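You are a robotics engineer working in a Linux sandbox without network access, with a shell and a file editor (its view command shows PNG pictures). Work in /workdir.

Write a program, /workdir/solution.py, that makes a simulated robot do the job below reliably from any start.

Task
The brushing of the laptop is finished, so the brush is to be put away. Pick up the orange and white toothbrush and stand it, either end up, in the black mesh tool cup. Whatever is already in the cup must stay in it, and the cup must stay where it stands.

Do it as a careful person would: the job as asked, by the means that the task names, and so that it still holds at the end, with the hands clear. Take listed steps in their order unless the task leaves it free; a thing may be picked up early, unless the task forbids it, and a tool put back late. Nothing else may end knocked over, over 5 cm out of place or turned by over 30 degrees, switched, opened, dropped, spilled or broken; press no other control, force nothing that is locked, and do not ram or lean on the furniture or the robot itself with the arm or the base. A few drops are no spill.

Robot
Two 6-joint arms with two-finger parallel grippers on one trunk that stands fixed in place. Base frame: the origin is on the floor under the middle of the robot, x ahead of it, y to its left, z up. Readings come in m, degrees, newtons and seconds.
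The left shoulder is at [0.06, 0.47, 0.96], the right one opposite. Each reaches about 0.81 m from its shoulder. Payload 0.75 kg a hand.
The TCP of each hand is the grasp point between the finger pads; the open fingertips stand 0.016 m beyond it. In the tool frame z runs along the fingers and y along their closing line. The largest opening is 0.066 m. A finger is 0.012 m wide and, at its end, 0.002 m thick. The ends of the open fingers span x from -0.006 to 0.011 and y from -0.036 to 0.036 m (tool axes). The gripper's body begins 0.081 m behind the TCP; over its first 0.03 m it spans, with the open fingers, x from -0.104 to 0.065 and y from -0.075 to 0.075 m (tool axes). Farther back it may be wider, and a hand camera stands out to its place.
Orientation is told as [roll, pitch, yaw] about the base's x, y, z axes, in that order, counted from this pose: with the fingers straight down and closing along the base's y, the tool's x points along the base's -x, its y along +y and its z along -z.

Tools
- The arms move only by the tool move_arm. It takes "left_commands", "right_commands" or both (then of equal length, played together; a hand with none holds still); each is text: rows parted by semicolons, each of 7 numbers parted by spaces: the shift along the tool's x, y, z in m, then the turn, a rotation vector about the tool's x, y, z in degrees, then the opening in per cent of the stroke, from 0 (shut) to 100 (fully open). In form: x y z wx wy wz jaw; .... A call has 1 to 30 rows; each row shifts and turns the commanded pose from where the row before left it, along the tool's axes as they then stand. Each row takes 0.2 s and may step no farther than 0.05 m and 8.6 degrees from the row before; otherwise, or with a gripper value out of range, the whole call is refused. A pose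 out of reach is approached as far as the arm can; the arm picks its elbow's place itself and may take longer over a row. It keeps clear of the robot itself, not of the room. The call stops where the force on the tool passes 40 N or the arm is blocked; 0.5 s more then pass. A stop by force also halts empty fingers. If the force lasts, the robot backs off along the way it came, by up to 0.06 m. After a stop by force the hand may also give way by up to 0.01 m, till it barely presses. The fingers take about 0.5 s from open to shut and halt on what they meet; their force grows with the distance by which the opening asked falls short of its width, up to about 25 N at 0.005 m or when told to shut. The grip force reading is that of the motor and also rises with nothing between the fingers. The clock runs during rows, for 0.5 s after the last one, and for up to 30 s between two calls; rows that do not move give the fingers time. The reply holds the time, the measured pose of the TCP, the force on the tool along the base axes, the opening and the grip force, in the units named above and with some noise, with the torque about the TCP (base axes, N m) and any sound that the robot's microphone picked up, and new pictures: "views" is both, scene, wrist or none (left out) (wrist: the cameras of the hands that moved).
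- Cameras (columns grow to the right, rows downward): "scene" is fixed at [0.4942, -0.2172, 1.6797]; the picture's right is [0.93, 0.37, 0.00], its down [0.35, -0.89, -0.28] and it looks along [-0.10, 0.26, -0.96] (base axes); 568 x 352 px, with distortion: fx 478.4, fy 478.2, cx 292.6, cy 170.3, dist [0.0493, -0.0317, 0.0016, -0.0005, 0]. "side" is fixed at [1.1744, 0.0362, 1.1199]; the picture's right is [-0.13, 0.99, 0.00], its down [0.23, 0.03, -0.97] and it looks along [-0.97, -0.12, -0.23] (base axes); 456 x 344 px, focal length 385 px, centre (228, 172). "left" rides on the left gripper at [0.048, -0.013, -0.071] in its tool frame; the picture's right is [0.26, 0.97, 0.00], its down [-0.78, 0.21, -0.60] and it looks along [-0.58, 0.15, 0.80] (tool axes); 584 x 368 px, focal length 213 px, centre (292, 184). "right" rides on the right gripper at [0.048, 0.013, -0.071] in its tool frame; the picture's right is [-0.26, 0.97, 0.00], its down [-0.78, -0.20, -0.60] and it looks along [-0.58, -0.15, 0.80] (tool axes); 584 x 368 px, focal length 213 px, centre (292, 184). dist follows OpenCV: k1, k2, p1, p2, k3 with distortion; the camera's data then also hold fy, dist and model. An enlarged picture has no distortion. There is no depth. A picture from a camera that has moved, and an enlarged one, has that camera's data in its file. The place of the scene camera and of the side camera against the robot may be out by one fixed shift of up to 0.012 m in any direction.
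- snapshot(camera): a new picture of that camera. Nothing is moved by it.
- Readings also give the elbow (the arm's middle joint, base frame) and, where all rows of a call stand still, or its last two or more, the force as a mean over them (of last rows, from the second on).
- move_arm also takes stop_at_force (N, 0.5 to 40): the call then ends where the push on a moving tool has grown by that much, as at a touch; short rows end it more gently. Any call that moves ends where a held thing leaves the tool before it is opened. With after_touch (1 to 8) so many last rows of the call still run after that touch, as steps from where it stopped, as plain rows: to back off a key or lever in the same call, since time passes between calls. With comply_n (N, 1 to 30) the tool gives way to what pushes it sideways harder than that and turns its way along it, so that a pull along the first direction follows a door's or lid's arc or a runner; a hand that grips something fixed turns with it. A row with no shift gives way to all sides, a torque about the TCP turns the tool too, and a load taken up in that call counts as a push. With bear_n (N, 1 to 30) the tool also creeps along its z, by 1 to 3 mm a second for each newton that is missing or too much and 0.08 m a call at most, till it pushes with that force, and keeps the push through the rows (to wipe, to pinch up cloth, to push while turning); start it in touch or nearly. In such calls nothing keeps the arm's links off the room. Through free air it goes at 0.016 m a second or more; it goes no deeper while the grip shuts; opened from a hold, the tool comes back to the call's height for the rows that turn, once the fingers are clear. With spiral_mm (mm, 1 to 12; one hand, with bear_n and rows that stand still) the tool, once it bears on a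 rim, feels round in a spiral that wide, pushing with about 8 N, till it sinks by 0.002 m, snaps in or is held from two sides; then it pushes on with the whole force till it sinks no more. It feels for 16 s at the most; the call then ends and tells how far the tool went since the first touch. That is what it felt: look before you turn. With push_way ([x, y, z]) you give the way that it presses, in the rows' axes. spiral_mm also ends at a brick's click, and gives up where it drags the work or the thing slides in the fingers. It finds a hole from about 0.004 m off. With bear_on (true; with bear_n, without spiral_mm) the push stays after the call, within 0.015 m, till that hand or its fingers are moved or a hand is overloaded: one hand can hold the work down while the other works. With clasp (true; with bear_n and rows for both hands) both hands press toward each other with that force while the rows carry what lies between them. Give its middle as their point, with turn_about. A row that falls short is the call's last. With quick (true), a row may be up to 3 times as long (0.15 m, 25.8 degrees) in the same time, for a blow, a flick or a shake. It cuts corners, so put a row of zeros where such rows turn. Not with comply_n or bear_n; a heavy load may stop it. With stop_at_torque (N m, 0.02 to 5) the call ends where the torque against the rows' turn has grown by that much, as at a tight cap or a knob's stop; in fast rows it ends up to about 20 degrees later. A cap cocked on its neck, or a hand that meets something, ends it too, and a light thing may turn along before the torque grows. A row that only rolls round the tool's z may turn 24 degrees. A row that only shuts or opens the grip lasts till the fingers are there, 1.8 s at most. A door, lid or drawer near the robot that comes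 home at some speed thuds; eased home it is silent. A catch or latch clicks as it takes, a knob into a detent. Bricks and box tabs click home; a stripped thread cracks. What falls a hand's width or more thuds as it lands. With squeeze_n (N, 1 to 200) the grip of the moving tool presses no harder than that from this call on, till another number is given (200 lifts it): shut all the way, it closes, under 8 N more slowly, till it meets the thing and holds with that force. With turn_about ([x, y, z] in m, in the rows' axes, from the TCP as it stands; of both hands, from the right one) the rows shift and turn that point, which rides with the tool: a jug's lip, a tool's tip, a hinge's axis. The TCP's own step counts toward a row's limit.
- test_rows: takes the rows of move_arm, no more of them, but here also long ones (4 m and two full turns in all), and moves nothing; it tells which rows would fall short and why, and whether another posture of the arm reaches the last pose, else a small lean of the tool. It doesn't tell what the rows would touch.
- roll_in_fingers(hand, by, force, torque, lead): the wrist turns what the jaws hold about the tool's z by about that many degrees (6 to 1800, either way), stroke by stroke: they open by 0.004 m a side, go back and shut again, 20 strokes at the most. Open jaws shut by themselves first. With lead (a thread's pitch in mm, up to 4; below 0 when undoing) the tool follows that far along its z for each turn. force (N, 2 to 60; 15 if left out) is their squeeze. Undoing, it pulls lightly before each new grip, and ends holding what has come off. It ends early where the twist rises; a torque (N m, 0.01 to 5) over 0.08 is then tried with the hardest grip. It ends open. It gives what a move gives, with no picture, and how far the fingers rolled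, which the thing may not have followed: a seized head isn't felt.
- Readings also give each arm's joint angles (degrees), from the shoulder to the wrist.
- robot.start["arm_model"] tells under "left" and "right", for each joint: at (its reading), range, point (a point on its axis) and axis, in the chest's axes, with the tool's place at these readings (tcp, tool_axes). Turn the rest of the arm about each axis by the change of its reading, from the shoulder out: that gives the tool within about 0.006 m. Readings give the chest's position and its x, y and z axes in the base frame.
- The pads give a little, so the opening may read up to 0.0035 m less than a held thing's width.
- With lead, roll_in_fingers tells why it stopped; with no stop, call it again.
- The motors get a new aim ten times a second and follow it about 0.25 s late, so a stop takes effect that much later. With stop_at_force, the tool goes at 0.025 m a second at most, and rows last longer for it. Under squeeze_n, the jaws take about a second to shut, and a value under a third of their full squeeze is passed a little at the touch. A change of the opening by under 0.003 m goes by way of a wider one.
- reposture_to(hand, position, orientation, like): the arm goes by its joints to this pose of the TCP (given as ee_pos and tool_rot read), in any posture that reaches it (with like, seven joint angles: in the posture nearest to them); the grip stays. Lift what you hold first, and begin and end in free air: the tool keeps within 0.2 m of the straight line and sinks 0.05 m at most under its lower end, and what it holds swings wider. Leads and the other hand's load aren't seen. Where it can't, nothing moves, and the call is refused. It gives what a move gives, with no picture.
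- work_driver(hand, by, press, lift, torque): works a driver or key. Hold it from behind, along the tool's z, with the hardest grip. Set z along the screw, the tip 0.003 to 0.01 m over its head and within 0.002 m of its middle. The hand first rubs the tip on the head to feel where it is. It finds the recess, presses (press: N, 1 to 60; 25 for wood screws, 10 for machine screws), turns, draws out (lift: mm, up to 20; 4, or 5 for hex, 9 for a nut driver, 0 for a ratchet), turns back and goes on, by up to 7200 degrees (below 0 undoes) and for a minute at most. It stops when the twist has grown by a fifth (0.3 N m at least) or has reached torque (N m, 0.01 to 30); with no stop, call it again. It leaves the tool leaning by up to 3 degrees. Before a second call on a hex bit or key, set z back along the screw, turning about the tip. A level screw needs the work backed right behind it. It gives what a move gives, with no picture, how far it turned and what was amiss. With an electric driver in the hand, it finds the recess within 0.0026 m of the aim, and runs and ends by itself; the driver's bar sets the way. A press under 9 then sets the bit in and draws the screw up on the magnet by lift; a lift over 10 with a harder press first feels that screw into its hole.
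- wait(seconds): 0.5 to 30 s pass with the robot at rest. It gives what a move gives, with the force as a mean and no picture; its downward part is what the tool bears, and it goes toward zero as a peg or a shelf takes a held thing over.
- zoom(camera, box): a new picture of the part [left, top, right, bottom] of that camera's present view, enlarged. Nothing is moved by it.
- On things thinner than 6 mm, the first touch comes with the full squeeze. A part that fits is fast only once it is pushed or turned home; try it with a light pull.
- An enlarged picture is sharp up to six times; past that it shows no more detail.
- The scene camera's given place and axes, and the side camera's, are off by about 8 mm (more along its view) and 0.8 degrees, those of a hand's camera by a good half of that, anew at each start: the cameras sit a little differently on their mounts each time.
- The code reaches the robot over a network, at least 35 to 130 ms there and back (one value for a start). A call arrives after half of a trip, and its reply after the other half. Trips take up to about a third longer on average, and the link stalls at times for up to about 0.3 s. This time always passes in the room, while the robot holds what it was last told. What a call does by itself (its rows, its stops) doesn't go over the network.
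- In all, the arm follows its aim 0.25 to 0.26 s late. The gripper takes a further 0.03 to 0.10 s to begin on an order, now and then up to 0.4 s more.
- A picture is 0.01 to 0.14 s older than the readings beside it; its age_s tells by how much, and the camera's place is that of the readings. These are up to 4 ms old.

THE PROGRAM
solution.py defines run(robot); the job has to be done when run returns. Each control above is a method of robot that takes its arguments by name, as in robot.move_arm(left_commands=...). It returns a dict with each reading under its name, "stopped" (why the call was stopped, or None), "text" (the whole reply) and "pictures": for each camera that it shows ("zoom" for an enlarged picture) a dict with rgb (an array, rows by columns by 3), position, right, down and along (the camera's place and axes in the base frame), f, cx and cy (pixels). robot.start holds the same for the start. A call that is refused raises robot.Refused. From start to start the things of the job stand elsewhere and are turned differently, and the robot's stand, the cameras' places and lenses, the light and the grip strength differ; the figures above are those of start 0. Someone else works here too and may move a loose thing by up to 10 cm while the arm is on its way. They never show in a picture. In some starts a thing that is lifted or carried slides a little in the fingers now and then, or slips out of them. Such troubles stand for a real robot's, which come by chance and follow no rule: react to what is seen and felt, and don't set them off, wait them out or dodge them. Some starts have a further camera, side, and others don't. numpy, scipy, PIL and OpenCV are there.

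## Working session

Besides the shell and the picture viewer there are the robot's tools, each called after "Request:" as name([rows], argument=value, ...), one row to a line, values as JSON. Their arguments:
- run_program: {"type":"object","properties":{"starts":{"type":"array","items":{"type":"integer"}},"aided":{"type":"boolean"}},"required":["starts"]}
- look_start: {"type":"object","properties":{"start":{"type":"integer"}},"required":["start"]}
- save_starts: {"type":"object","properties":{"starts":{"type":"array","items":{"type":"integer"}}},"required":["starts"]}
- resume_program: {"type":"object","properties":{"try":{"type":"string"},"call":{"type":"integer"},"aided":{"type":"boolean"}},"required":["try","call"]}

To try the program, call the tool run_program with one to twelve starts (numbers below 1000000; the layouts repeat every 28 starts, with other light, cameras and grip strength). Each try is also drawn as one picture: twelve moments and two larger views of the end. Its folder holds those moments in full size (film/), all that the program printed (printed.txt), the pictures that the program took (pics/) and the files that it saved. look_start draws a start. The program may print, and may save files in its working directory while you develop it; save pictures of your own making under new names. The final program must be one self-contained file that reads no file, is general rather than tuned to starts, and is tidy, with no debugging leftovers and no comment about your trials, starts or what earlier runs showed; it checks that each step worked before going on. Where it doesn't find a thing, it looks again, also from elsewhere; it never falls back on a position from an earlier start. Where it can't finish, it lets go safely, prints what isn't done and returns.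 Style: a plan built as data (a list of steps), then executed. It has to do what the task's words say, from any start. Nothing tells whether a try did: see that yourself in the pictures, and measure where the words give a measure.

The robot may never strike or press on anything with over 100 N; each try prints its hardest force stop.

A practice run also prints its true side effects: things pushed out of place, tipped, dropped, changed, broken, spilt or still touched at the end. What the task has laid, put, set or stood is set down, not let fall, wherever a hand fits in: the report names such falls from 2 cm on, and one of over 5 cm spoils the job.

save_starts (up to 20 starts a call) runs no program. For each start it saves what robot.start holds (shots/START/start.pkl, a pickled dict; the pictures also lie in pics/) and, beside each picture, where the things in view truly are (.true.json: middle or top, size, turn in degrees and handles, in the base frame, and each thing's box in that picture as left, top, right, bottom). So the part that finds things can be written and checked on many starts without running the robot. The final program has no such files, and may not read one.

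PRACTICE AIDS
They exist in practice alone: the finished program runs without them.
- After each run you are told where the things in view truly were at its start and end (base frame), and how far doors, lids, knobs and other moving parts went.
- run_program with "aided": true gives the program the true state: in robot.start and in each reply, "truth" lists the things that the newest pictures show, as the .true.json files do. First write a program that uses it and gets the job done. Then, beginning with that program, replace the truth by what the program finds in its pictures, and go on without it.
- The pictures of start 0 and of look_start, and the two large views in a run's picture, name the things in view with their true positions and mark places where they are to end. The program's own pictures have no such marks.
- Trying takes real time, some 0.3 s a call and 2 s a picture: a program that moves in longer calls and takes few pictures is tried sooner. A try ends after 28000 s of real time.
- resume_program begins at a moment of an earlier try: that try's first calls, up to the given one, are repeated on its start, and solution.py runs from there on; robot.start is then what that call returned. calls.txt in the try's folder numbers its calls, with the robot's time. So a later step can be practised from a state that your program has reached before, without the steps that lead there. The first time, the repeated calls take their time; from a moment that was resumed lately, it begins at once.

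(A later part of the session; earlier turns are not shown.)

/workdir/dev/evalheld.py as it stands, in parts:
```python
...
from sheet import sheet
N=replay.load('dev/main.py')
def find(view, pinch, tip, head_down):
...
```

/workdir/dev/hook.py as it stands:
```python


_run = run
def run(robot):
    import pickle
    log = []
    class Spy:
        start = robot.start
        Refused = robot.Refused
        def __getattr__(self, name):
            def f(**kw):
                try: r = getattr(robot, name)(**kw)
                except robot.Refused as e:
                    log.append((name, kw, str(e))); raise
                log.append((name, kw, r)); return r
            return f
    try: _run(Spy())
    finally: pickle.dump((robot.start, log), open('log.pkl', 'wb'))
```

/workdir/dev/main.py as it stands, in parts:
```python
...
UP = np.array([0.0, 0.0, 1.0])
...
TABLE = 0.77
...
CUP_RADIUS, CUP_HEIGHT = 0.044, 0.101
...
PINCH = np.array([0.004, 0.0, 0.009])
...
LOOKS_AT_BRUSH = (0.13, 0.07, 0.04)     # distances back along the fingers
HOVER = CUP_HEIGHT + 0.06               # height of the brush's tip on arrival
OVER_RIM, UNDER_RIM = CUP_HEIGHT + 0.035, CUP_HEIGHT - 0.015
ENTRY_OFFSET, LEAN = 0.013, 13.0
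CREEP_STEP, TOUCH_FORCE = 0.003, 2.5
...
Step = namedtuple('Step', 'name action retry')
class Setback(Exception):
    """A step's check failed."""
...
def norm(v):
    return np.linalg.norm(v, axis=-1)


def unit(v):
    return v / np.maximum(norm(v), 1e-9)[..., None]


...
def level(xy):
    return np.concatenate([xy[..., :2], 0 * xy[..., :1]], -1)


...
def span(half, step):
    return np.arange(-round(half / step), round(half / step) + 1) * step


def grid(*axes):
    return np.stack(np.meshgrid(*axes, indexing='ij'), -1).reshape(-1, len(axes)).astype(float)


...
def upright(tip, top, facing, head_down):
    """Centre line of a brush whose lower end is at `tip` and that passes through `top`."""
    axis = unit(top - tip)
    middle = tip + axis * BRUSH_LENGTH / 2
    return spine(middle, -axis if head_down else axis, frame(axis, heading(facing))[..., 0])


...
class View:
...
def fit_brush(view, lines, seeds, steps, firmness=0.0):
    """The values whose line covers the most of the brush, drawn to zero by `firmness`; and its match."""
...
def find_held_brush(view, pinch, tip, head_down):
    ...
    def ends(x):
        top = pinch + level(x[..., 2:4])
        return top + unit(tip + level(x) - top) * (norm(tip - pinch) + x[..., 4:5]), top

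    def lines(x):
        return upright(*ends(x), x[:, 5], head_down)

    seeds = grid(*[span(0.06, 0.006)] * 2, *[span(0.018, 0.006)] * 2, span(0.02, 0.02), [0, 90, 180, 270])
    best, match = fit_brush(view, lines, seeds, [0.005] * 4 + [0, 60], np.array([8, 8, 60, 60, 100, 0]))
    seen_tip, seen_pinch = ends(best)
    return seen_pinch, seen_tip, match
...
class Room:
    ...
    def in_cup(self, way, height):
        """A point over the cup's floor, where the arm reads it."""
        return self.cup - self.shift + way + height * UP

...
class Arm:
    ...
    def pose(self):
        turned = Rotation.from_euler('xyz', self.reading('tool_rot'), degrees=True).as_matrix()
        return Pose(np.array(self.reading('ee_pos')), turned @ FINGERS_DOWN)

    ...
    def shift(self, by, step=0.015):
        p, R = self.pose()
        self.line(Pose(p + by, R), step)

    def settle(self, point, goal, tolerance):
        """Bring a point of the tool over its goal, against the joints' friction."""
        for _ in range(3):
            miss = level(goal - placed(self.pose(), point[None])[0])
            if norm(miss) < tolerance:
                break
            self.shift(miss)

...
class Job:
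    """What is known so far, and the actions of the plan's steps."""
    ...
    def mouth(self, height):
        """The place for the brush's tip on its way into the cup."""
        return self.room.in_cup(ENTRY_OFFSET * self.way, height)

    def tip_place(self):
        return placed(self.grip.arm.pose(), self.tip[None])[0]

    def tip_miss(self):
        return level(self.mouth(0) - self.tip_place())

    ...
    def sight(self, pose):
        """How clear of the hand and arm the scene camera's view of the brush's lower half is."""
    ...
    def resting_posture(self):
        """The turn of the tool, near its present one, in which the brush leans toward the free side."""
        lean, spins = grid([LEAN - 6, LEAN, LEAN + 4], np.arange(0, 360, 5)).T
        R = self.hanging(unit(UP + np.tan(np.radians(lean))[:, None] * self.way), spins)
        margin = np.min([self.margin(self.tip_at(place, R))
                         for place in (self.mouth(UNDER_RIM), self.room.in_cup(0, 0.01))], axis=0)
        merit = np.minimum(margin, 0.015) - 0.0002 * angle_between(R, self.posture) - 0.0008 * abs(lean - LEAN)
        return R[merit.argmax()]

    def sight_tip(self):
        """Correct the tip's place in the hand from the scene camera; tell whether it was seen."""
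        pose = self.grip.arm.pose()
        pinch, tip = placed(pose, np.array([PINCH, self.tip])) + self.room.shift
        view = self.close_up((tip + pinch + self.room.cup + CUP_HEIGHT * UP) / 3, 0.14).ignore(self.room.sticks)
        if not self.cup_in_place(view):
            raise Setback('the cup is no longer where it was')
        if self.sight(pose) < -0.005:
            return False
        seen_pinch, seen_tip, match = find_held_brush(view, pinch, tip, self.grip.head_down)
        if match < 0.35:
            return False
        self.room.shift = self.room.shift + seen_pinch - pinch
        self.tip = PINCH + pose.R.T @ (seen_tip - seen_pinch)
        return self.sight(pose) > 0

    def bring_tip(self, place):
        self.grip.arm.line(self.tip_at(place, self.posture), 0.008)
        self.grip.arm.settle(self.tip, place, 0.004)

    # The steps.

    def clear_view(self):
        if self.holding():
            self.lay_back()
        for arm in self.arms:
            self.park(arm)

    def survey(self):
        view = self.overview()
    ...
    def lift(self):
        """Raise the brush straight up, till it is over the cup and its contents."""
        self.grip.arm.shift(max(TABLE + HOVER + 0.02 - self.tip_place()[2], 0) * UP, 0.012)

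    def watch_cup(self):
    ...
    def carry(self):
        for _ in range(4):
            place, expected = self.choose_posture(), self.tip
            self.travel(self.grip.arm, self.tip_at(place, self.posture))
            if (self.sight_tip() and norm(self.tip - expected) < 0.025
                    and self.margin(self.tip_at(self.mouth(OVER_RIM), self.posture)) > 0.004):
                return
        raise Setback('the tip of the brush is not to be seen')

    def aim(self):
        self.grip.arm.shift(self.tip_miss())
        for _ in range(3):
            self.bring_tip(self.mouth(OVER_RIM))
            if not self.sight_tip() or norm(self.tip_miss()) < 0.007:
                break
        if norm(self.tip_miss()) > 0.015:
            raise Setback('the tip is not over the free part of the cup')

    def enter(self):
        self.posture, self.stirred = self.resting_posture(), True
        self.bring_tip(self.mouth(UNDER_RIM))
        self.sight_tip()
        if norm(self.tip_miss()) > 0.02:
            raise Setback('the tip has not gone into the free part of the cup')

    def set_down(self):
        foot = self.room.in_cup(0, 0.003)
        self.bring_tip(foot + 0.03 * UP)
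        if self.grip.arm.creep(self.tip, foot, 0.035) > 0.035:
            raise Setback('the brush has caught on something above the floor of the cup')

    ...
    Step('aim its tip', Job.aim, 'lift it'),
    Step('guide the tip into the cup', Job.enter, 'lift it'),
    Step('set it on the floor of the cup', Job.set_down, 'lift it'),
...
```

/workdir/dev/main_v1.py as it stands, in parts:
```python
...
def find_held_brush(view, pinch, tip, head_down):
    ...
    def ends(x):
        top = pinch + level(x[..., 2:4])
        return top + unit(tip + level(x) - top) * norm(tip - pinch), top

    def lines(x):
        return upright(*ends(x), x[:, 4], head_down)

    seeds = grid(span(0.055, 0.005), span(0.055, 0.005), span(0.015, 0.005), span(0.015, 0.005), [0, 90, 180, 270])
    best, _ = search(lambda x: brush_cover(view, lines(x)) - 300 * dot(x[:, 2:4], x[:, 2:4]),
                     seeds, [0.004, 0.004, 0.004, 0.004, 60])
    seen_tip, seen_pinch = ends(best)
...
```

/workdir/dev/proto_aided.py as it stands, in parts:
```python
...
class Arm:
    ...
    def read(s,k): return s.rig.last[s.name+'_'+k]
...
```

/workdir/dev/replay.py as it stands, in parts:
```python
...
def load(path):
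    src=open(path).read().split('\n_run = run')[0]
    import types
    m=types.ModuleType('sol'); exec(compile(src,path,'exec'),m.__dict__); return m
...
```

```bash
cd /workdir && cp dev/main.py dev/main_v2.py && python3 - <<'E'
p='dev/main.py'; s=open(p).read()
def rep(a,b):
    global s
    assert s.count(a)==1,(s.count(a),a)
    s=s.replace(a,b)
rep("""        return top + unit(tip + level(x) - top) * (norm(tip - pinch) + x[..., 4:5]), top

    def lines(x):
        return upright(*ends(x), x[:, 5], head_down)

    seeds = grid(*[span(0.06, 0.006)] * 2, *[span(0.018, 0.006)] * 2, span(0.02, 0.02), [0, 90, 180, 270])
    best, match = fit_brush(view, lines, seeds, [0.005] * 4 + [0, 60], np.array([8, 8, 60, 60, 100, 0]))
""","""        return top + unit(tip + level(x) - top) * norm(tip - pinch), top

    def lines(x):
        return upright(*ends(x), x[:, 4], head_down)

    seeds = grid(*[span(0.06, 0.006)] * 2, *[span(0.024, 0.006)] * 2, [0, 90, 180, 270])
    best, match = fit_brush(view, lines, seeds, [0.005] * 4 + [60], np.array([8, 8, 60, 60, 0]))
""")
rep("""HOVER = CUP_HEIGHT + 0.06               # height of the brush's tip on arrival
OVER_RIM, UNDER_RIM = CUP_HEIGHT + 0.035, CUP_HEIGHT - 0.015
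""","""CLEAR, HOVER = CUP_HEIGHT + 0.085, CUP_HEIGHT + 0.065       # heights of the brush's tip over the table
OVER_RIM, UNDER_RIM = CUP_HEIGHT + 0.04, CUP_HEIGHT - 0.01
""")
rep("""                         for place in (self.mouth(UNDER_RIM), self.room.in_cup(0, 0.01))], axis=0)""",
"""                         for place in (self.mouth(OVER_RIM), self.mouth(UNDER_RIM), self.room.in_cup(0, 0.01))], axis=0)""")
rep("""        self.tip = PINCH + pose.R.T @ (seen_tip - seen_pinch)
        return self.sight(pose) > 0
""","""        self.tip = PINCH + pose.R.T @ (seen_tip - seen_pinch)
        return True
""")
rep("""        self.grip.arm.settle(self.tip, place, 0.004)

""","""        self.grip.arm.settle(self.tip, place, 0.004)

    def home_in(self):
        for _ in range(3):
            self.bring_tip(self.mouth(OVER_RIM))
            if not self.sight_tip() or norm(self.tip_miss()) < 0.007:
                break
        if norm(self.tip_miss()) > 0.015:
            raise Setback('the tip is not over the free part of the cup')

""")
rep("""        \"\"\"Raise the brush straight up, till it is over the cup and its contents.\"\"\"
        self.grip.arm.shift(max(TABLE + HOVER + 0.02 - self.tip_place()[2], 0) * UP, 0.012)
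""","""        \"\"\"Raise the brush straight up, till it is well over the cup and its contents.\"\"\"
        for _ in range(4):
            missing = TABLE + CLEAR - self.tip_place()[2]
            if missing < 0.01:
                return
            self.grip.arm.shift((missing + 0.02) * UP, 0.012)
        raise Setback('the hand does not rise far enough')
""")
rep("""            if (self.sight_tip() and norm(self.tip - expected) < 0.025
""","""            if (self.sight_tip() and self.sight(self.grip.arm.pose()) > 0 and norm(self.tip - expected) < 0.025
""")
rep("""        self.grip.arm.shift(self.tip_miss())
        for _ in range(3):
            self.bring_tip(self.mouth(OVER_RIM))
            if not self.sight_tip() or norm(self.tip_miss()) < 0.007:
                break
        if norm(self.tip_miss()) > 0.015:
            raise Setback('the tip is not over the free part of the cup')

    def enter(self):
        self.posture, self.stirred = self.resting_posture(), True
        self.bring_tip(self.mouth(UNDER_RIM))
        self.sight_tip()
        if norm(self.tip_miss()) > 0.02:
            raise Setback('the tip has not gone into the free part of the cup')
""","""        self.grip.arm.shift(self.tip_miss())
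        self.home_in()

    def lean(self):
        self.posture = self.resting_posture()
        self.home_in()

    def enter(self):
        self.stirred = True
        self.bring_tip(self.mouth(UNDER_RIM))
        self.sight_tip()
        if norm(level(self.tip_place() - self.room.in_cup(0, 0))) > CUP_RADIUS - 0.008:
            raise Setback('the tip has not gone into the cup')
""")
rep("""foot, 0.035) > 0.035:""","""foot, 0.035) > 0.045:""")
rep("""    Step('guide the tip into the cup',""","""    Step('lean it toward the free side', Job.lean, 'lift it'),
    Step('guide the tip into the cup',""")
open(p,'w').write(s)
E
cat > dev/moved.py <<'E'
"""list jumps of the true brush/cup between calls, and the brush's place in the hand"""
import sys,pickle,numpy as np
for run in sys.argv[1:]:
    s,L=pickle.load(open(run+'/log.pkl','rb'))
    names=('orange toothbrush','mesh tool cup')
    last={t['name']:np.array(t['centre']) for t in s.get('truth',[]) if t['name'] in names}
    out=[]; d=[]
    for i,(n,k,r) in enumerate(L):
        if not isinstance(r,dict): continue
        if 'left_grip_width' in r:
            a=min(('left','right'),key=lambda a:r[a+'_grip_width']); held=0.0012<r[a+'_grip_width']<0.02; p=np.array(r[a+'_ee_pos'])
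        for t in r.get('truth',[]):
            if t['name'] not in names: continue
            c=np.array(t['centre']); br=t['name']==names[0]
            if br and held and n=='move_arm': d.append(round(1000*np.linalg.norm(c-p)))
            if t['name'] in last and np.linalg.norm(c-last[t['name']])>(0.012 if br else 0.003) and not (br and held):
                out.append((i+1,t['name'][-5:],((c-last[t['name']])*1000).round().tolist()))
            last[t['name']]=c
    print(run[5:],out,'centre-tcp',d[:3],d and (min(d),max(d)),d[-1:])
E
python3 dev/moved.py runs/009_* | cut -c1-300; cat dev/main.py dev/hook.py > solution.py
```

```text
009_start32 [(56, 'brush', [2.0, -17.0, -12.0])] centre-tcp [59, 59, 59] (55, 60) [60]
009_start33 [(62, 'brush', [-23.0, 13.0, -6.0])] centre-tcp [55, 53, 49] (45, 55) [45]
009_start36 [(60, 'l cup', [0.0, 107.0, 1.0]), (68, 'l cup', [-3.0, 5.0, 1.0]), (77, 'l cup', [-4.0, -1.0, -1.0]), (87, 'l cup', [-5.0, 6.0, 2.0]), (105, 'brush', [12.0, -13.0, -16.0])] centre-tcp [61, 64, 72] (53, 74) [69]
009_start43 [] centre-tcp [60, 60, 60] (58, 61) [58]
009_start55 [] centre-tcp [64, 64, 73] (64, 75) [66]
009_start62 [] centre-tcp [88, 87, 87] (82, 88) [82]
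009_start67 [(50, 'brush', [-6.0, 7.0, -11.0])] centre-tcp [59, 59, 60] (59, 60) [60]
009_start73 [(46, 'brush', [-7.0, 3.0, -12.0])] centre-tcp [74, 75, 78] (74, 78) [77]
```

Request:
run_program(starts=[36,14,15,16,17,18], aided=true)

```text
start 36: the program ran to its end; ended at 112 s after 84 calls; force stops 0; side effects: none; picture: runs/010_start36/film.png
truly, at the start (base frame, m): orange toothbrush middle [0.582, 0.047, 0.777], turned 8.0 degrees; mesh tool cup middle [0.58, -0.08, 0.82], turned -90.0 degrees; teal precision screwdriver middle [0.574, -0.096, 0.84], turned -98.0 degrees; grey precision screwdriver middle [0.59, -0.073, 0.83], turned -143.0 degrees; right click key middle [0.54, 0.277, 0.787], slid to -0.0 (shut 0.0, open 0.001); right arrow key middle [0.597, 0.156, 0.787], slid to -0.0 (shut 0.0, open 0.001); down arrow key middle [0.598, 0.176, 0.787], slid to -0.0 (shut 0.0, open 0.001); wad of old tape middle [0.569, -0.161, 0.775]; left arrow key middle [0.598, 0.196, 0.787], slid to -0.0 (shut 0.0, open 0.001); page down key middle [0.609, 0.155, 0.787], slid to -0.0 (shut 0.0, open 0.001); up arrow key middle [0.61, 0.175, 0.787], slid to -0.0 (shut 0.0, open 0.001); page up key middle [0.61, 0.196, 0.787], slid to -0.0 (shut 0.0, open 0.001); right ctrl key middle [0.608, 0.215, 0.787], slid to -0.0 (shut 0.0, open 0.001); touchpad middle [0.568, 0.296, 0.787], slid to -0.0 (shut 0.0, open 0.001); right shift key middle [0.625, 0.169, 0.787], slid to -0.0 (shut 0.0, open 0.001); menu key middle [0.609, 0.233, 0.787], slid to -0.0 (shut 0.0, open 0.001)
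truly, at the end (base frame, m): orange toothbrush middle [0.538, -0.069, 0.855], turned -24.0 degrees; mesh tool cup middle [0.56, -0.077, 0.82], turned -92.0 degrees; right click key middle [0.54, 0.277, 0.787], slid to -0.0 (shut 0.0, open 0.001); teal precision screwdriver middle [0.555, -0.091, 0.838], turned -103.0 degrees; touchpad middle [0.568, 0.296, 0.787], slid to -0.0 (shut 0.0, open 0.001); wad of old tape middle [0.55, -0.43, 0.775]; ink pad middle [0.445, -0.58, 0.76], turned -90.0 degrees; left alt key middle [0.611, 0.347, 0.787], slid to -0.0 (shut 0.0, open 0.001); space key middle [0.61, 0.298, 0.787], slid to -0.0 (shut 0.0, open 0.001); home key middle [0.612, 0.364, 0.787], slid to -0.0 (shut 0.0, open 0.001); fn key middle [0.612, 0.379, 0.787], slid to -0.0 (shut 0.0, open 0.001); left ctrl key middle [0.612, 0.398, 0.787], slid to -0.0 (shut 0.0, open 0.001); right alt key middle [0.609, 0.249, 0.787], slid to -0.0 (shut 0.0, open 0.001)
truly, parts that move: right click key slides from 0 (shut) to 1 (open) mm: -0 at the start, -0 to -0 on the way, -0 at the end; right arrow key slides from 0 (shut) to 1 (open) mm: -0 at the start, -0 to -0 on the way, -0 at the end; down arrow key slides from 0 (shut) to 1 (open) mm: -0 at the start, -0 to -0 on the way, -0 at the end; left arrow key slides from 0 (shut) to 1 (open) mm: -0 at the start, -0 to -0 on the way, -0 at the end; page down key slides from 0 (shut) to 1 (open) mm: -0 at the start, -0 to -0 on the way, -0 at the end; up arrow key slides from 0 (shut) to 1 (open) mm: -0 at the start, -0 to -0 on the way, -0 at the end; page up key slides from 0 (shut) to 1 (open) mm: -0 at the start, -0 to -0 on the way, -0 at the end; right ctrl key slides from 0 (shut) to 1 (open) mm: -0 at the start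, -0 to -0 on the way, -0 at the end
Could not guide the tip into the cup: the tip has not gone into the cup.
The toothbrush stands in the cup.

start 14: the program ran to its end; ended at 85 s after 67 calls; force stops 0; side effects: none; picture: runs/010_start14/film.png
truly, at the start (base frame, m): orange toothbrush middle [0.538, 0.005, 0.777], turned 20.0 degrees; mesh tool cup middle [0.53, -0.13, 0.82], turned -90.0 degrees; teal precision screwdriver middle [0.524, -0.146, 0.84], turned -98.0 degrees; grey precision screwdriver middle [0.54, -0.123, 0.83], turned -143.0 degrees; wad of old tape middle [0.519, -0.211, 0.775]; right click key middle [0.49, 0.227, 0.787], slid to -0.0 (shut 0.0, open 0.001); right arrow key middle [0.547, 0.106, 0.787], slid to -0.0 (shut 0.0, open 0.001); down arrow key middle [0.548, 0.126, 0.787], slid to -0.0 (shut 0.0, open 0.001); left arrow key middle [0.548, 0.146, 0.787], slid to -0.0 (shut 0.0, open 0.001); page down key middle [0.559, 0.105, 0.787], slid to -0.0 (shut 0.0, open 0.001); up arrow key middle [0.56, 0.125, 0.787], slid to -0.0 (shut 0.0, open 0.001); page up key middle [0.56, 0.146, 0.787], slid to -0.0 (shut 0.0, open 0.001); touchpad middle [0.518, 0.246, 0.787], slid to -0.0 (shut 0.0, open 0.001); right ctrl key middle [0.558, 0.165, 0.787], slid to -0.0 (shut 0.0, open 0.001); right shift key middle [0.575, 0.119, 0.787], slid to -0.0 (shut 0.0, open 0.001); menu key middle [0.559, 0.183, 0.787], slid to -0.0 (shut 0.0, open 0.001)
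truly, at the end (base frame, m): orange toothbrush middle [0.51, -0.12, 0.853], turned 1.0 degrees; mesh tool cup middle [0.53, -0.13, 0.82], turned -90.0 degrees; teal precision screwdriver middle [0.525, -0.145, 0.839], turned -93.0 degrees; right click key middle [0.49, 0.227, 0.787], slid to -0.0 (shut 0.0, open 0.001); touchpad middle [0.518, 0.246, 0.787], slid to -0.0 (shut 0.0, open 0.001); wad of old tape middle [0.5, -0.48, 0.775]; wad of old tape middle [0.519, -0.211, 0.775]; home key middle [0.562, 0.314, 0.787], slid to -0.0 (shut 0.0, open 0.001); fn key middle [0.562, 0.329, 0.787], slid to -0.0 (shut 0.0, open 0.001); left alt key middle [0.561, 0.297, 0.787], slid to -0.0 (shut 0.0, open 0.001); left ctrl key middle [0.562, 0.348, 0.787], slid to -0.0 (shut 0.0, open 0.001); grey precision screwdriver middle [0.543, -0.122, 0.831], turned -130.0 degrees; space key middle [0.56, 0.248, 0.787], slid to -0.0 (shut 0.0, open 0.001); letter z key middle [0.579, 0.319, 0.787], slid to -0.0 (shut 0.0, open 0.001); letter x key middle [0.579, 0.3, 0.787], slid to -0.0 (shut 0.0, open 0.001); left shift key middle [0.58, 0.343, 0.787], slid to -0.0 (shut 0.0, open 0.001)
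truly, parts that move: right click key slides from 0 (shut) to 1 (open) mm: -0 at the start, -0 to -0 on the way, -0 at the end; right arrow key slides from 0 (shut) to 1 (open) mm: -0 at the start, -0 to -0 on the way, -0 at the end; down arrow key slides from 0 (shut) to 1 (open) mm: -0 at the start, -0 to -0 on the way, -0 at the end; left arrow key slides from 0 (shut) to 1 (open) mm: -0 at the start, -0 to -0 on the way, -0 at the end; page down key slides from 0 (shut) to 1 (open) mm: -0 at the start, -0 to -0 on the way, -0 at the end; up arrow key slides from 0 (shut) to 1 (open) mm: -0 at the start, -0 to -0 on the way, -0 at the end; page up key slides from 0 (shut) to 1 (open) mm: -0 at the start, -0 to -0 on the way, -0 at the end; touchpad slides from 0 (shut) to 1 (open) mm: -0 at the start, -0 to -0 on the way, -0 at the end
The toothbrush stands in the cup.

start 15: the program ran to its end; ended at 111 s after 82 calls; force stops 0; side effects: none; picture: runs/010_start15/film.png
truly, at the start (base frame, m): orange toothbrush middle [0.588, -0.006, 0.777], turned 14.0 degrees; mesh tool cup middle [0.53, -0.13, 0.82], turned -90.0 degrees; teal precision screwdriver middle [0.524, -0.146, 0.84], turned -98.0 degrees; grey precision screwdriver middle [0.54, -0.123, 0.83], turned -143.0 degrees; wad of old tape middle [0.519, -0.211, 0.775]; right click key middle [0.491, 0.227, 0.787], slid to -0.0 (shut 0.0, open 0.001); right arrow key middle [0.547, 0.105, 0.787], slid to -0.0 (shut 0.0, open 0.001); down arrow key middle [0.548, 0.126, 0.787], slid to -0.0 (shut 0.0, open 0.001); left arrow key middle [0.548, 0.146, 0.787], slid to -0.0 (shut 0.0, open 0.001); page down key middle [0.559, 0.105, 0.787], slid to -0.0 (shut 0.0,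 open 0.001); up arrow key middle [0.56, 0.125, 0.787], slid to -0.0 (shut 0.0, open 0.001); page up key middle [0.56, 0.146, 0.787], slid to -0.0 (shut 0.0, open 0.001); right ctrl key middle [0.558, 0.165, 0.787], slid to -0.0 (shut 0.0, open 0.001); touchpad middle [0.518, 0.246, 0.787], slid to -0.0 (shut 0.0, open 0.001); right shift key middle [0.575, 0.119, 0.787], slid to -0.0 (shut 0.0, open 0.001); menu key middle [0.559, 0.183, 0.787], slid to -0.0 (shut 0.0, open 0.001)
truly, at the end (base frame, m): orange toothbrush middle [0.499, -0.124, 0.854], turned -28.0 degrees; mesh tool cup middle [0.52, -0.129, 0.82], turned -93.0 degrees; teal precision screwdriver middle [0.517, -0.142, 0.837], turned -101.0 degrees; right click key middle [0.491, 0.227, 0.787], slid to -0.0 (shut 0.0, open 0.001); touchpad middle [0.518, 0.246, 0.787], slid to -0.0 (shut 0.0, open 0.001); wad of old tape middle [0.5, -0.48, 0.775]; wad of old tape middle [0.519, -0.211, 0.775]; grey precision screwdriver middle [0.535, -0.12, 0.831], turned -135.0 degrees; fn key middle [0.562, 0.329, 0.787], slid to -0.0 (shut 0.0, open 0.001); home key middle [0.562, 0.314, 0.787], slid to -0.0 (shut 0.0, open 0.001); left ctrl key middle [0.562, 0.348, 0.787], slid to -0.0 (shut 0.0, open 0.001); left alt key middle [0.561, 0.297, 0.787], slid to -0.0 (shut 0.0, open 0.001); space key middle [0.56, 0.248, 0.787], slid to -0.0 (shut 0.0, open 0.001); row of bristles middle [0.53, -0.142, 0.797], turned to -0.0 degrees (shut -55.0, open 55.0); letter z key middle [0.579, 0.319, 0.787], slid to -0.0 (shut 0.0, open 0.001); left shift key middle [0.58, 0.343, 0.787], slid to -0.0 (shut 0.0, open 0.001)
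truly, parts that move: right click key slides from 0 (shut) to 1 (open) mm: -0 at the start, -0 to -0 on the way, -0 at the end; right arrow key slides from 0 (shut) to 1 (open) mm: -0 at the start, -0 to -0 on the way, -0 at the end; down arrow key slides from 0 (shut) to 1 (open) mm: -0 at the start, -0 to -0 on the way, -0 at the end; left arrow key slides from 0 (shut) to 1 (open) mm: -0 at the start, -0 to -0 on the way, -0 at the end; page down key slides from 0 (shut) to 1 (open) mm: -0 at the start, -0 to -0 on the way, -0 at the end; up arrow key slides from 0 (shut) to 1 (open) mm: -0 at the start, -0 to -0 on the way, -0 at the end; page up key slides from 0 (shut) to 1 (open) mm: -0 at the start, -0 to -0 on the way, -0 at the end; right ctrl key slides from 0 (shut) to 1 (open) mm: -0 at the start, -0 to -0 on the way, -0 at the end
The toothbrush stands in the cup.

start 16: the program ran to its end; ended at 92 s after 67 calls; force stops 0; side effects: none; picture: runs/010_start16/film.png
truly, at the start (base frame, m): orange toothbrush middle [0.574, 0.01, 0.777], turned -166.0 degrees; mesh tool cup middle [0.53, -0.13, 0.82], turned -90.0 degrees; teal precision screwdriver middle [0.524, -0.146, 0.84], turned -98.0 degrees; grey precision screwdriver middle [0.54, -0.123, 0.83], turned -143.0 degrees; wad of old tape middle [0.519, -0.211, 0.775]; right click key middle [0.49, 0.227, 0.787], slid to -0.0 (shut 0.0, open 0.001); right arrow key middle [0.547, 0.106, 0.787], slid to -0.0 (shut 0.0, open 0.001); down arrow key middle [0.548, 0.126, 0.787], slid to -0.0 (shut 0.0, open 0.001); left arrow key middle [0.548, 0.146, 0.787], slid to -0.0 (shut 0.0, open 0.001); page down key middle [0.559, 0.105, 0.787], slid to -0.0 (shut 0.0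, open 0.001); up arrow key middle [0.56, 0.125, 0.787], slid to -0.0 (shut 0.0, open 0.001); page up key middle [0.56, 0.146, 0.787], slid to -0.0 (shut 0.0, open 0.001); right ctrl key middle [0.558, 0.165, 0.787], slid to -0.0 (shut 0.0, open 0.001); touchpad middle [0.518, 0.246, 0.787], slid to -0.0 (shut 0.0, open 0.001); right shift key middle [0.575, 0.119, 0.787], slid to -0.0 (shut 0.0, open 0.001); slash key middle [0.576, 0.153, 0.787], slid to -0.0 (shut 0.0, open 0.001)
truly, at the end (base frame, m): orange toothbrush middle [0.5, -0.121, 0.866], turned 156.0 degrees; mesh tool cup middle [0.53, -0.13, 0.82], turned -90.0 degrees; row of bristles middle [0.473, -0.109, 0.952], turned to 0.0 degrees (shut -55.0, open 55.0); row of bristles middle [0.474, -0.109, 0.95], turned to 0.0 degrees (shut -55.0, open 55.0); row of bristles middle [0.475, -0.109, 0.947], turned to 0.0 degrees (shut -55.0, open 55.0); row of bristles middle [0.476, -0.11, 0.944], turned to 0.0 degrees (shut -55.0, open 55.0); teal precision screwdriver middle [0.524, -0.146, 0.84], turned -98.0 degrees; right click key middle [0.49, 0.227, 0.787], slid to -0.0 (shut 0.0, open 0.001); touchpad middle [0.518, 0.246, 0.787], slid to -0.0 (shut 0.0, open 0.001); wad of old tape middle [0.5, -0.48, 0.775]; wad of old tape middle [0.519, -0.211, 0.775]; space key middle [0.56, 0.248, 0.787], slid to -0.0 (shut 0.0, open 0.001); grey precision screwdriver middle [0.541, -0.123, 0.83], turned -142.0 degrees; open laptop middle [0.58, 0.227, 0.779], turned -91.0 degrees; right ctrl key middle [0.558, 0.165, 0.787], slid to -0.0 (shut 0.0, open 0.001); left arrow key middle [0.548, 0.146, 0.787], slid to -0.0 (shut 0.0, open 0.001)
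truly, parts that move: right click key slides from 0 (shut) to 1 (open) mm: -0 at the start, -0 to -0 on the way, -0 at the end; right arrow key slides from 0 (shut) to 1 (open) mm: -0 at the start, -0 to -0 on the way, -0 at the end; down arrow key slides from 0 (shut) to 1 (open) mm: -0 at the start, -0 to -0 on the way, -0 at the end; left arrow key slides from 0 (shut) to 1 (open) mm: -0 at the start, -0 to -0 on the way, -0 at the end; page down key slides from 0 (shut) to 1 (open) mm: -0 at the start, -0 to -0 on the way, -0 at the end; up arrow key slides from 0 (shut) to 1 (open) mm: -0 at the start, -0 to -0 on the way, -0 at the end; page up key slides from 0 (shut) to 1 (open) mm: -0 at the start, -0 to -0 on the way, -0 at the end; right ctrl key slides from 0 (shut) to 1 (open) mm: -0 at the start, -0 to -0 on the way, -0 at the end
The toothbrush stands in the cup.

start 17: the program ran to its end; ended at 75 s after 62 calls; force stops 0; side effects: none; picture: runs/010_start17/film.png
truly, at the start (base frame, m): orange toothbrush middle [0.553, -0.023, 0.777], turned 18.0 degrees; mesh tool cup middle [0.53, -0.13, 0.82], turned -90.0 degrees; teal precision screwdriver middle [0.524, -0.146, 0.84], turned -98.0 degrees; grey precision screwdriver middle [0.54, -0.123, 0.83], turned -143.0 degrees; right click key middle [0.49, 0.227, 0.787], slid to -0.0 (shut 0.0, open 0.001); right arrow key middle [0.547, 0.106, 0.787], slid to -0.0 (shut 0.0, open 0.001); down arrow key middle [0.548, 0.126, 0.787], slid to -0.0 (shut 0.0, open 0.001); left arrow key middle [0.548, 0.146, 0.787], slid to -0.0 (shut 0.0, open 0.001); page down key middle [0.559, 0.105, 0.787], slid to -0.0 (shut 0.0, open 0.001); up arrow key middle [0.56, 0.125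, 0.787], slid to -0.0 (shut 0.0, open 0.001); touchpad middle [0.518, 0.246, 0.787], slid to -0.0 (shut 0.0, open 0.001); page up key middle [0.56, 0.146, 0.787], slid to -0.0 (shut 0.0, open 0.001); right ctrl key middle [0.558, 0.165, 0.787], slid to -0.0 (shut 0.0, open 0.001); menu key middle [0.559, 0.183, 0.787], slid to -0.0 (shut 0.0, open 0.001); right shift key middle [0.575, 0.119, 0.787], slid to -0.0 (shut 0.0, open 0.001); right alt key middle [0.559, 0.199, 0.787], slid to -0.0 (shut 0.0, open 0.001)
truly, at the end (base frame, m): orange toothbrush middle [0.51, -0.118, 0.853], turned -50.0 degrees; mesh tool cup middle [0.53, -0.13, 0.82], turned -90.0 degrees; teal precision screwdriver middle [0.524, -0.146, 0.839], turned -99.0 degrees; right click key middle [0.49, 0.227, 0.787], slid to -0.0 (shut 0.0, open 0.001); touchpad middle [0.518, 0.246, 0.787], slid to -0.0 (shut 0.0, open 0.001); fn key middle [0.562, 0.329, 0.787], slid to -0.0 (shut 0.0, open 0.001); home key middle [0.562, 0.314, 0.787], slid to -0.0 (shut 0.0, open 0.001); left ctrl key middle [0.562, 0.348, 0.787], slid to -0.0 (shut 0.0, open 0.001); left alt key middle [0.561, 0.297, 0.787], slid to -0.0 (shut 0.0, open 0.001); wad of old tape middle [0.5, -0.48, 0.775]; wad of old tape middle [0.519, -0.211, 0.775]; space key middle [0.56, 0.248, 0.787], slid to -0.0 (shut 0.0, open 0.001); grey precision screwdriver middle [0.541, -0.123, 0.83], turned -142.0 degrees; letter z key middle [0.579, 0.319, 0.787], slid to -0.0 (shut 0.0, open 0.001); left shift key middle [0.58, 0.343, 0.787], slid to -0.0 (shut 0.0, open 0.001); letter x key middle [0.579, 0.3, 0.787], slid to -0.0 (shut 0.0, open 0.001)
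truly, parts that move: right click key slides from 0 (shut) to 1 (open) mm: -0 at the start, -0 to -0 on the way, -0 at the end; right arrow key slides from 0 (shut) to 1 (open) mm: -0 at the start, -0 to -0 on the way, -0 at the end; down arrow key slides from 0 (shut) to 1 (open) mm: -0 at the start, -0 to -0 on the way, -0 at the end; left arrow key slides from 0 (shut) to 1 (open) mm: -0 at the start, -0 to -0 on the way, -0 at the end; page down key slides from 0 (shut) to 1 (open) mm: -0 at the start, -0 to -0 on the way, -0 at the end; up arrow key slides from 0 (shut) to 1 (open) mm: -0 at the start, -0 to -0 on the way, -0 at the end; touchpad slides from 0 (shut) to 1 (open) mm: -0 at the start, -0 to -0 on the way, -0 at the end; page up key slides from 0 (shut) to 1 (open) mm: -0 at the start, -0 to -0 on the way, -0 at the end
The toothbrush stands in the cup.

start 18: the program ran to its end; ended at 98 s after 70 calls; force stops 0; side effects: none; picture: runs/010_start18/film.png
truly, at the start (base frame, m): orange toothbrush middle [0.566, 0.022, 0.777], turned -165.0 degrees; mesh tool cup middle [0.53, -0.13, 0.82], turned -90.0 degrees; teal precision screwdriver middle [0.524, -0.146, 0.84], turned -98.0 degrees; grey precision screwdriver middle [0.54, -0.123, 0.83], turned -143.0 degrees; wad of old tape middle [0.519, -0.211, 0.775]; right click key middle [0.491, 0.227, 0.787], slid to -0.0 (shut 0.0, open 0.001); right arrow key middle [0.547, 0.105, 0.787], slid to -0.0 (shut 0.0, open 0.001); down arrow key middle [0.548, 0.126, 0.787], slid to -0.0 (shut 0.0, open 0.001); wad of old tape middle [0.5, -0.48, 0.775]; left arrow key middle [0.548, 0.146, 0.787], slid to -0.0 (shut 0.0, open 0.001); loose letter t keycap middle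 [0.665, -0.185, 0.771], turned -78.0 degrees; page down key middle [0.559, 0.105, 0.787], slid to -0.0 (shut 0.0, open 0.001); up arrow key middle [0.56, 0.125, 0.787], slid to -0.0 (shut 0.0, open 0.001); touchpad middle [0.518, 0.246, 0.787], slid to -0.0 (shut 0.0, open 0.001); page up key middle [0.56, 0.146, 0.787], slid to -0.0 (shut 0.0, open 0.001); right ctrl key middle [0.558, 0.165, 0.787], slid to -0.0 (shut 0.0, open 0.001)
truly, at the end (base frame, m): orange toothbrush middle [0.52, -0.111, 0.851], turned 89.0 degrees; mesh tool cup middle [0.53, -0.132, 0.82], turned -89.0 degrees; teal precision screwdriver middle [0.533, -0.148, 0.838], turned -95.0 degrees; right click key middle [0.491, 0.227, 0.787], slid to -0.0 (shut 0.0, open 0.001); touchpad middle [0.518, 0.246, 0.787], slid to -0.0 (shut 0.0, open 0.001); wad of old tape middle [0.5, -0.48, 0.775]; row of bristles middle [0.52, -0.055, 0.919], turned to 0.0 degrees (shut -55.0, open 55.0); row of bristles middle [0.52, -0.053, 0.921], turned to 0.0 degrees (shut -55.0, open 55.0); wad of old tape middle [0.519, -0.211, 0.775]; space key middle [0.56, 0.248, 0.787], slid to -0.0 (shut 0.0, open 0.001); grey precision screwdriver middle [0.547, -0.122, 0.832], turned -132.0 degrees; left shift key middle [0.58, 0.343, 0.787], slid to -0.0 (shut 0.0, open 0.001); open laptop middle [0.58, 0.226, 0.779], turned -91.0 degrees; right ctrl key middle [0.558, 0.165, 0.787], slid to -0.0 (shut 0.0, open 0.001); left arrow key middle [0.548, 0.146, 0.787], slid to -0.0 (shut 0.0, open 0.001); page up key middle [0.56, 0.146, 0.787], slid to -0.0 (shut 0.0, open 0.001)
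truly, parts that move: right click key slides from 0 (shut) to 1 (open) mm: -0 at the start, -0 to -0 on the way, -0 at the end; right arrow key slides from 0 (shut) to 1 (open) mm: -0 at the start, -0 to -0 on the way, -0 at the end; down arrow key slides from 0 (shut) to 1 (open) mm: -0 at the start, -0 to -0 on the way, -0 at the end; left arrow key slides from 0 (shut) to 1 (open) mm: -0 at the start, -0 to -0 on the way, -0 at the end; page down key slides from 0 (shut) to 1 (open) mm: -0 at the start, -0 to -0 on the way, -0 at the end; up arrow key slides from 0 (shut) to 1 (open) mm: -0 at the start, -0 to -0 on the way, -0 at the end; touchpad slides from 0 (shut) to 1 (open) mm: -0 at the start, -0 to -0 on the way, -0 at the end; page up key slides from 0 (shut) to 1 (open) mm: -0 at the start, -0 to -0 on the way, -0 at the end
The toothbrush stands in the cup.
```

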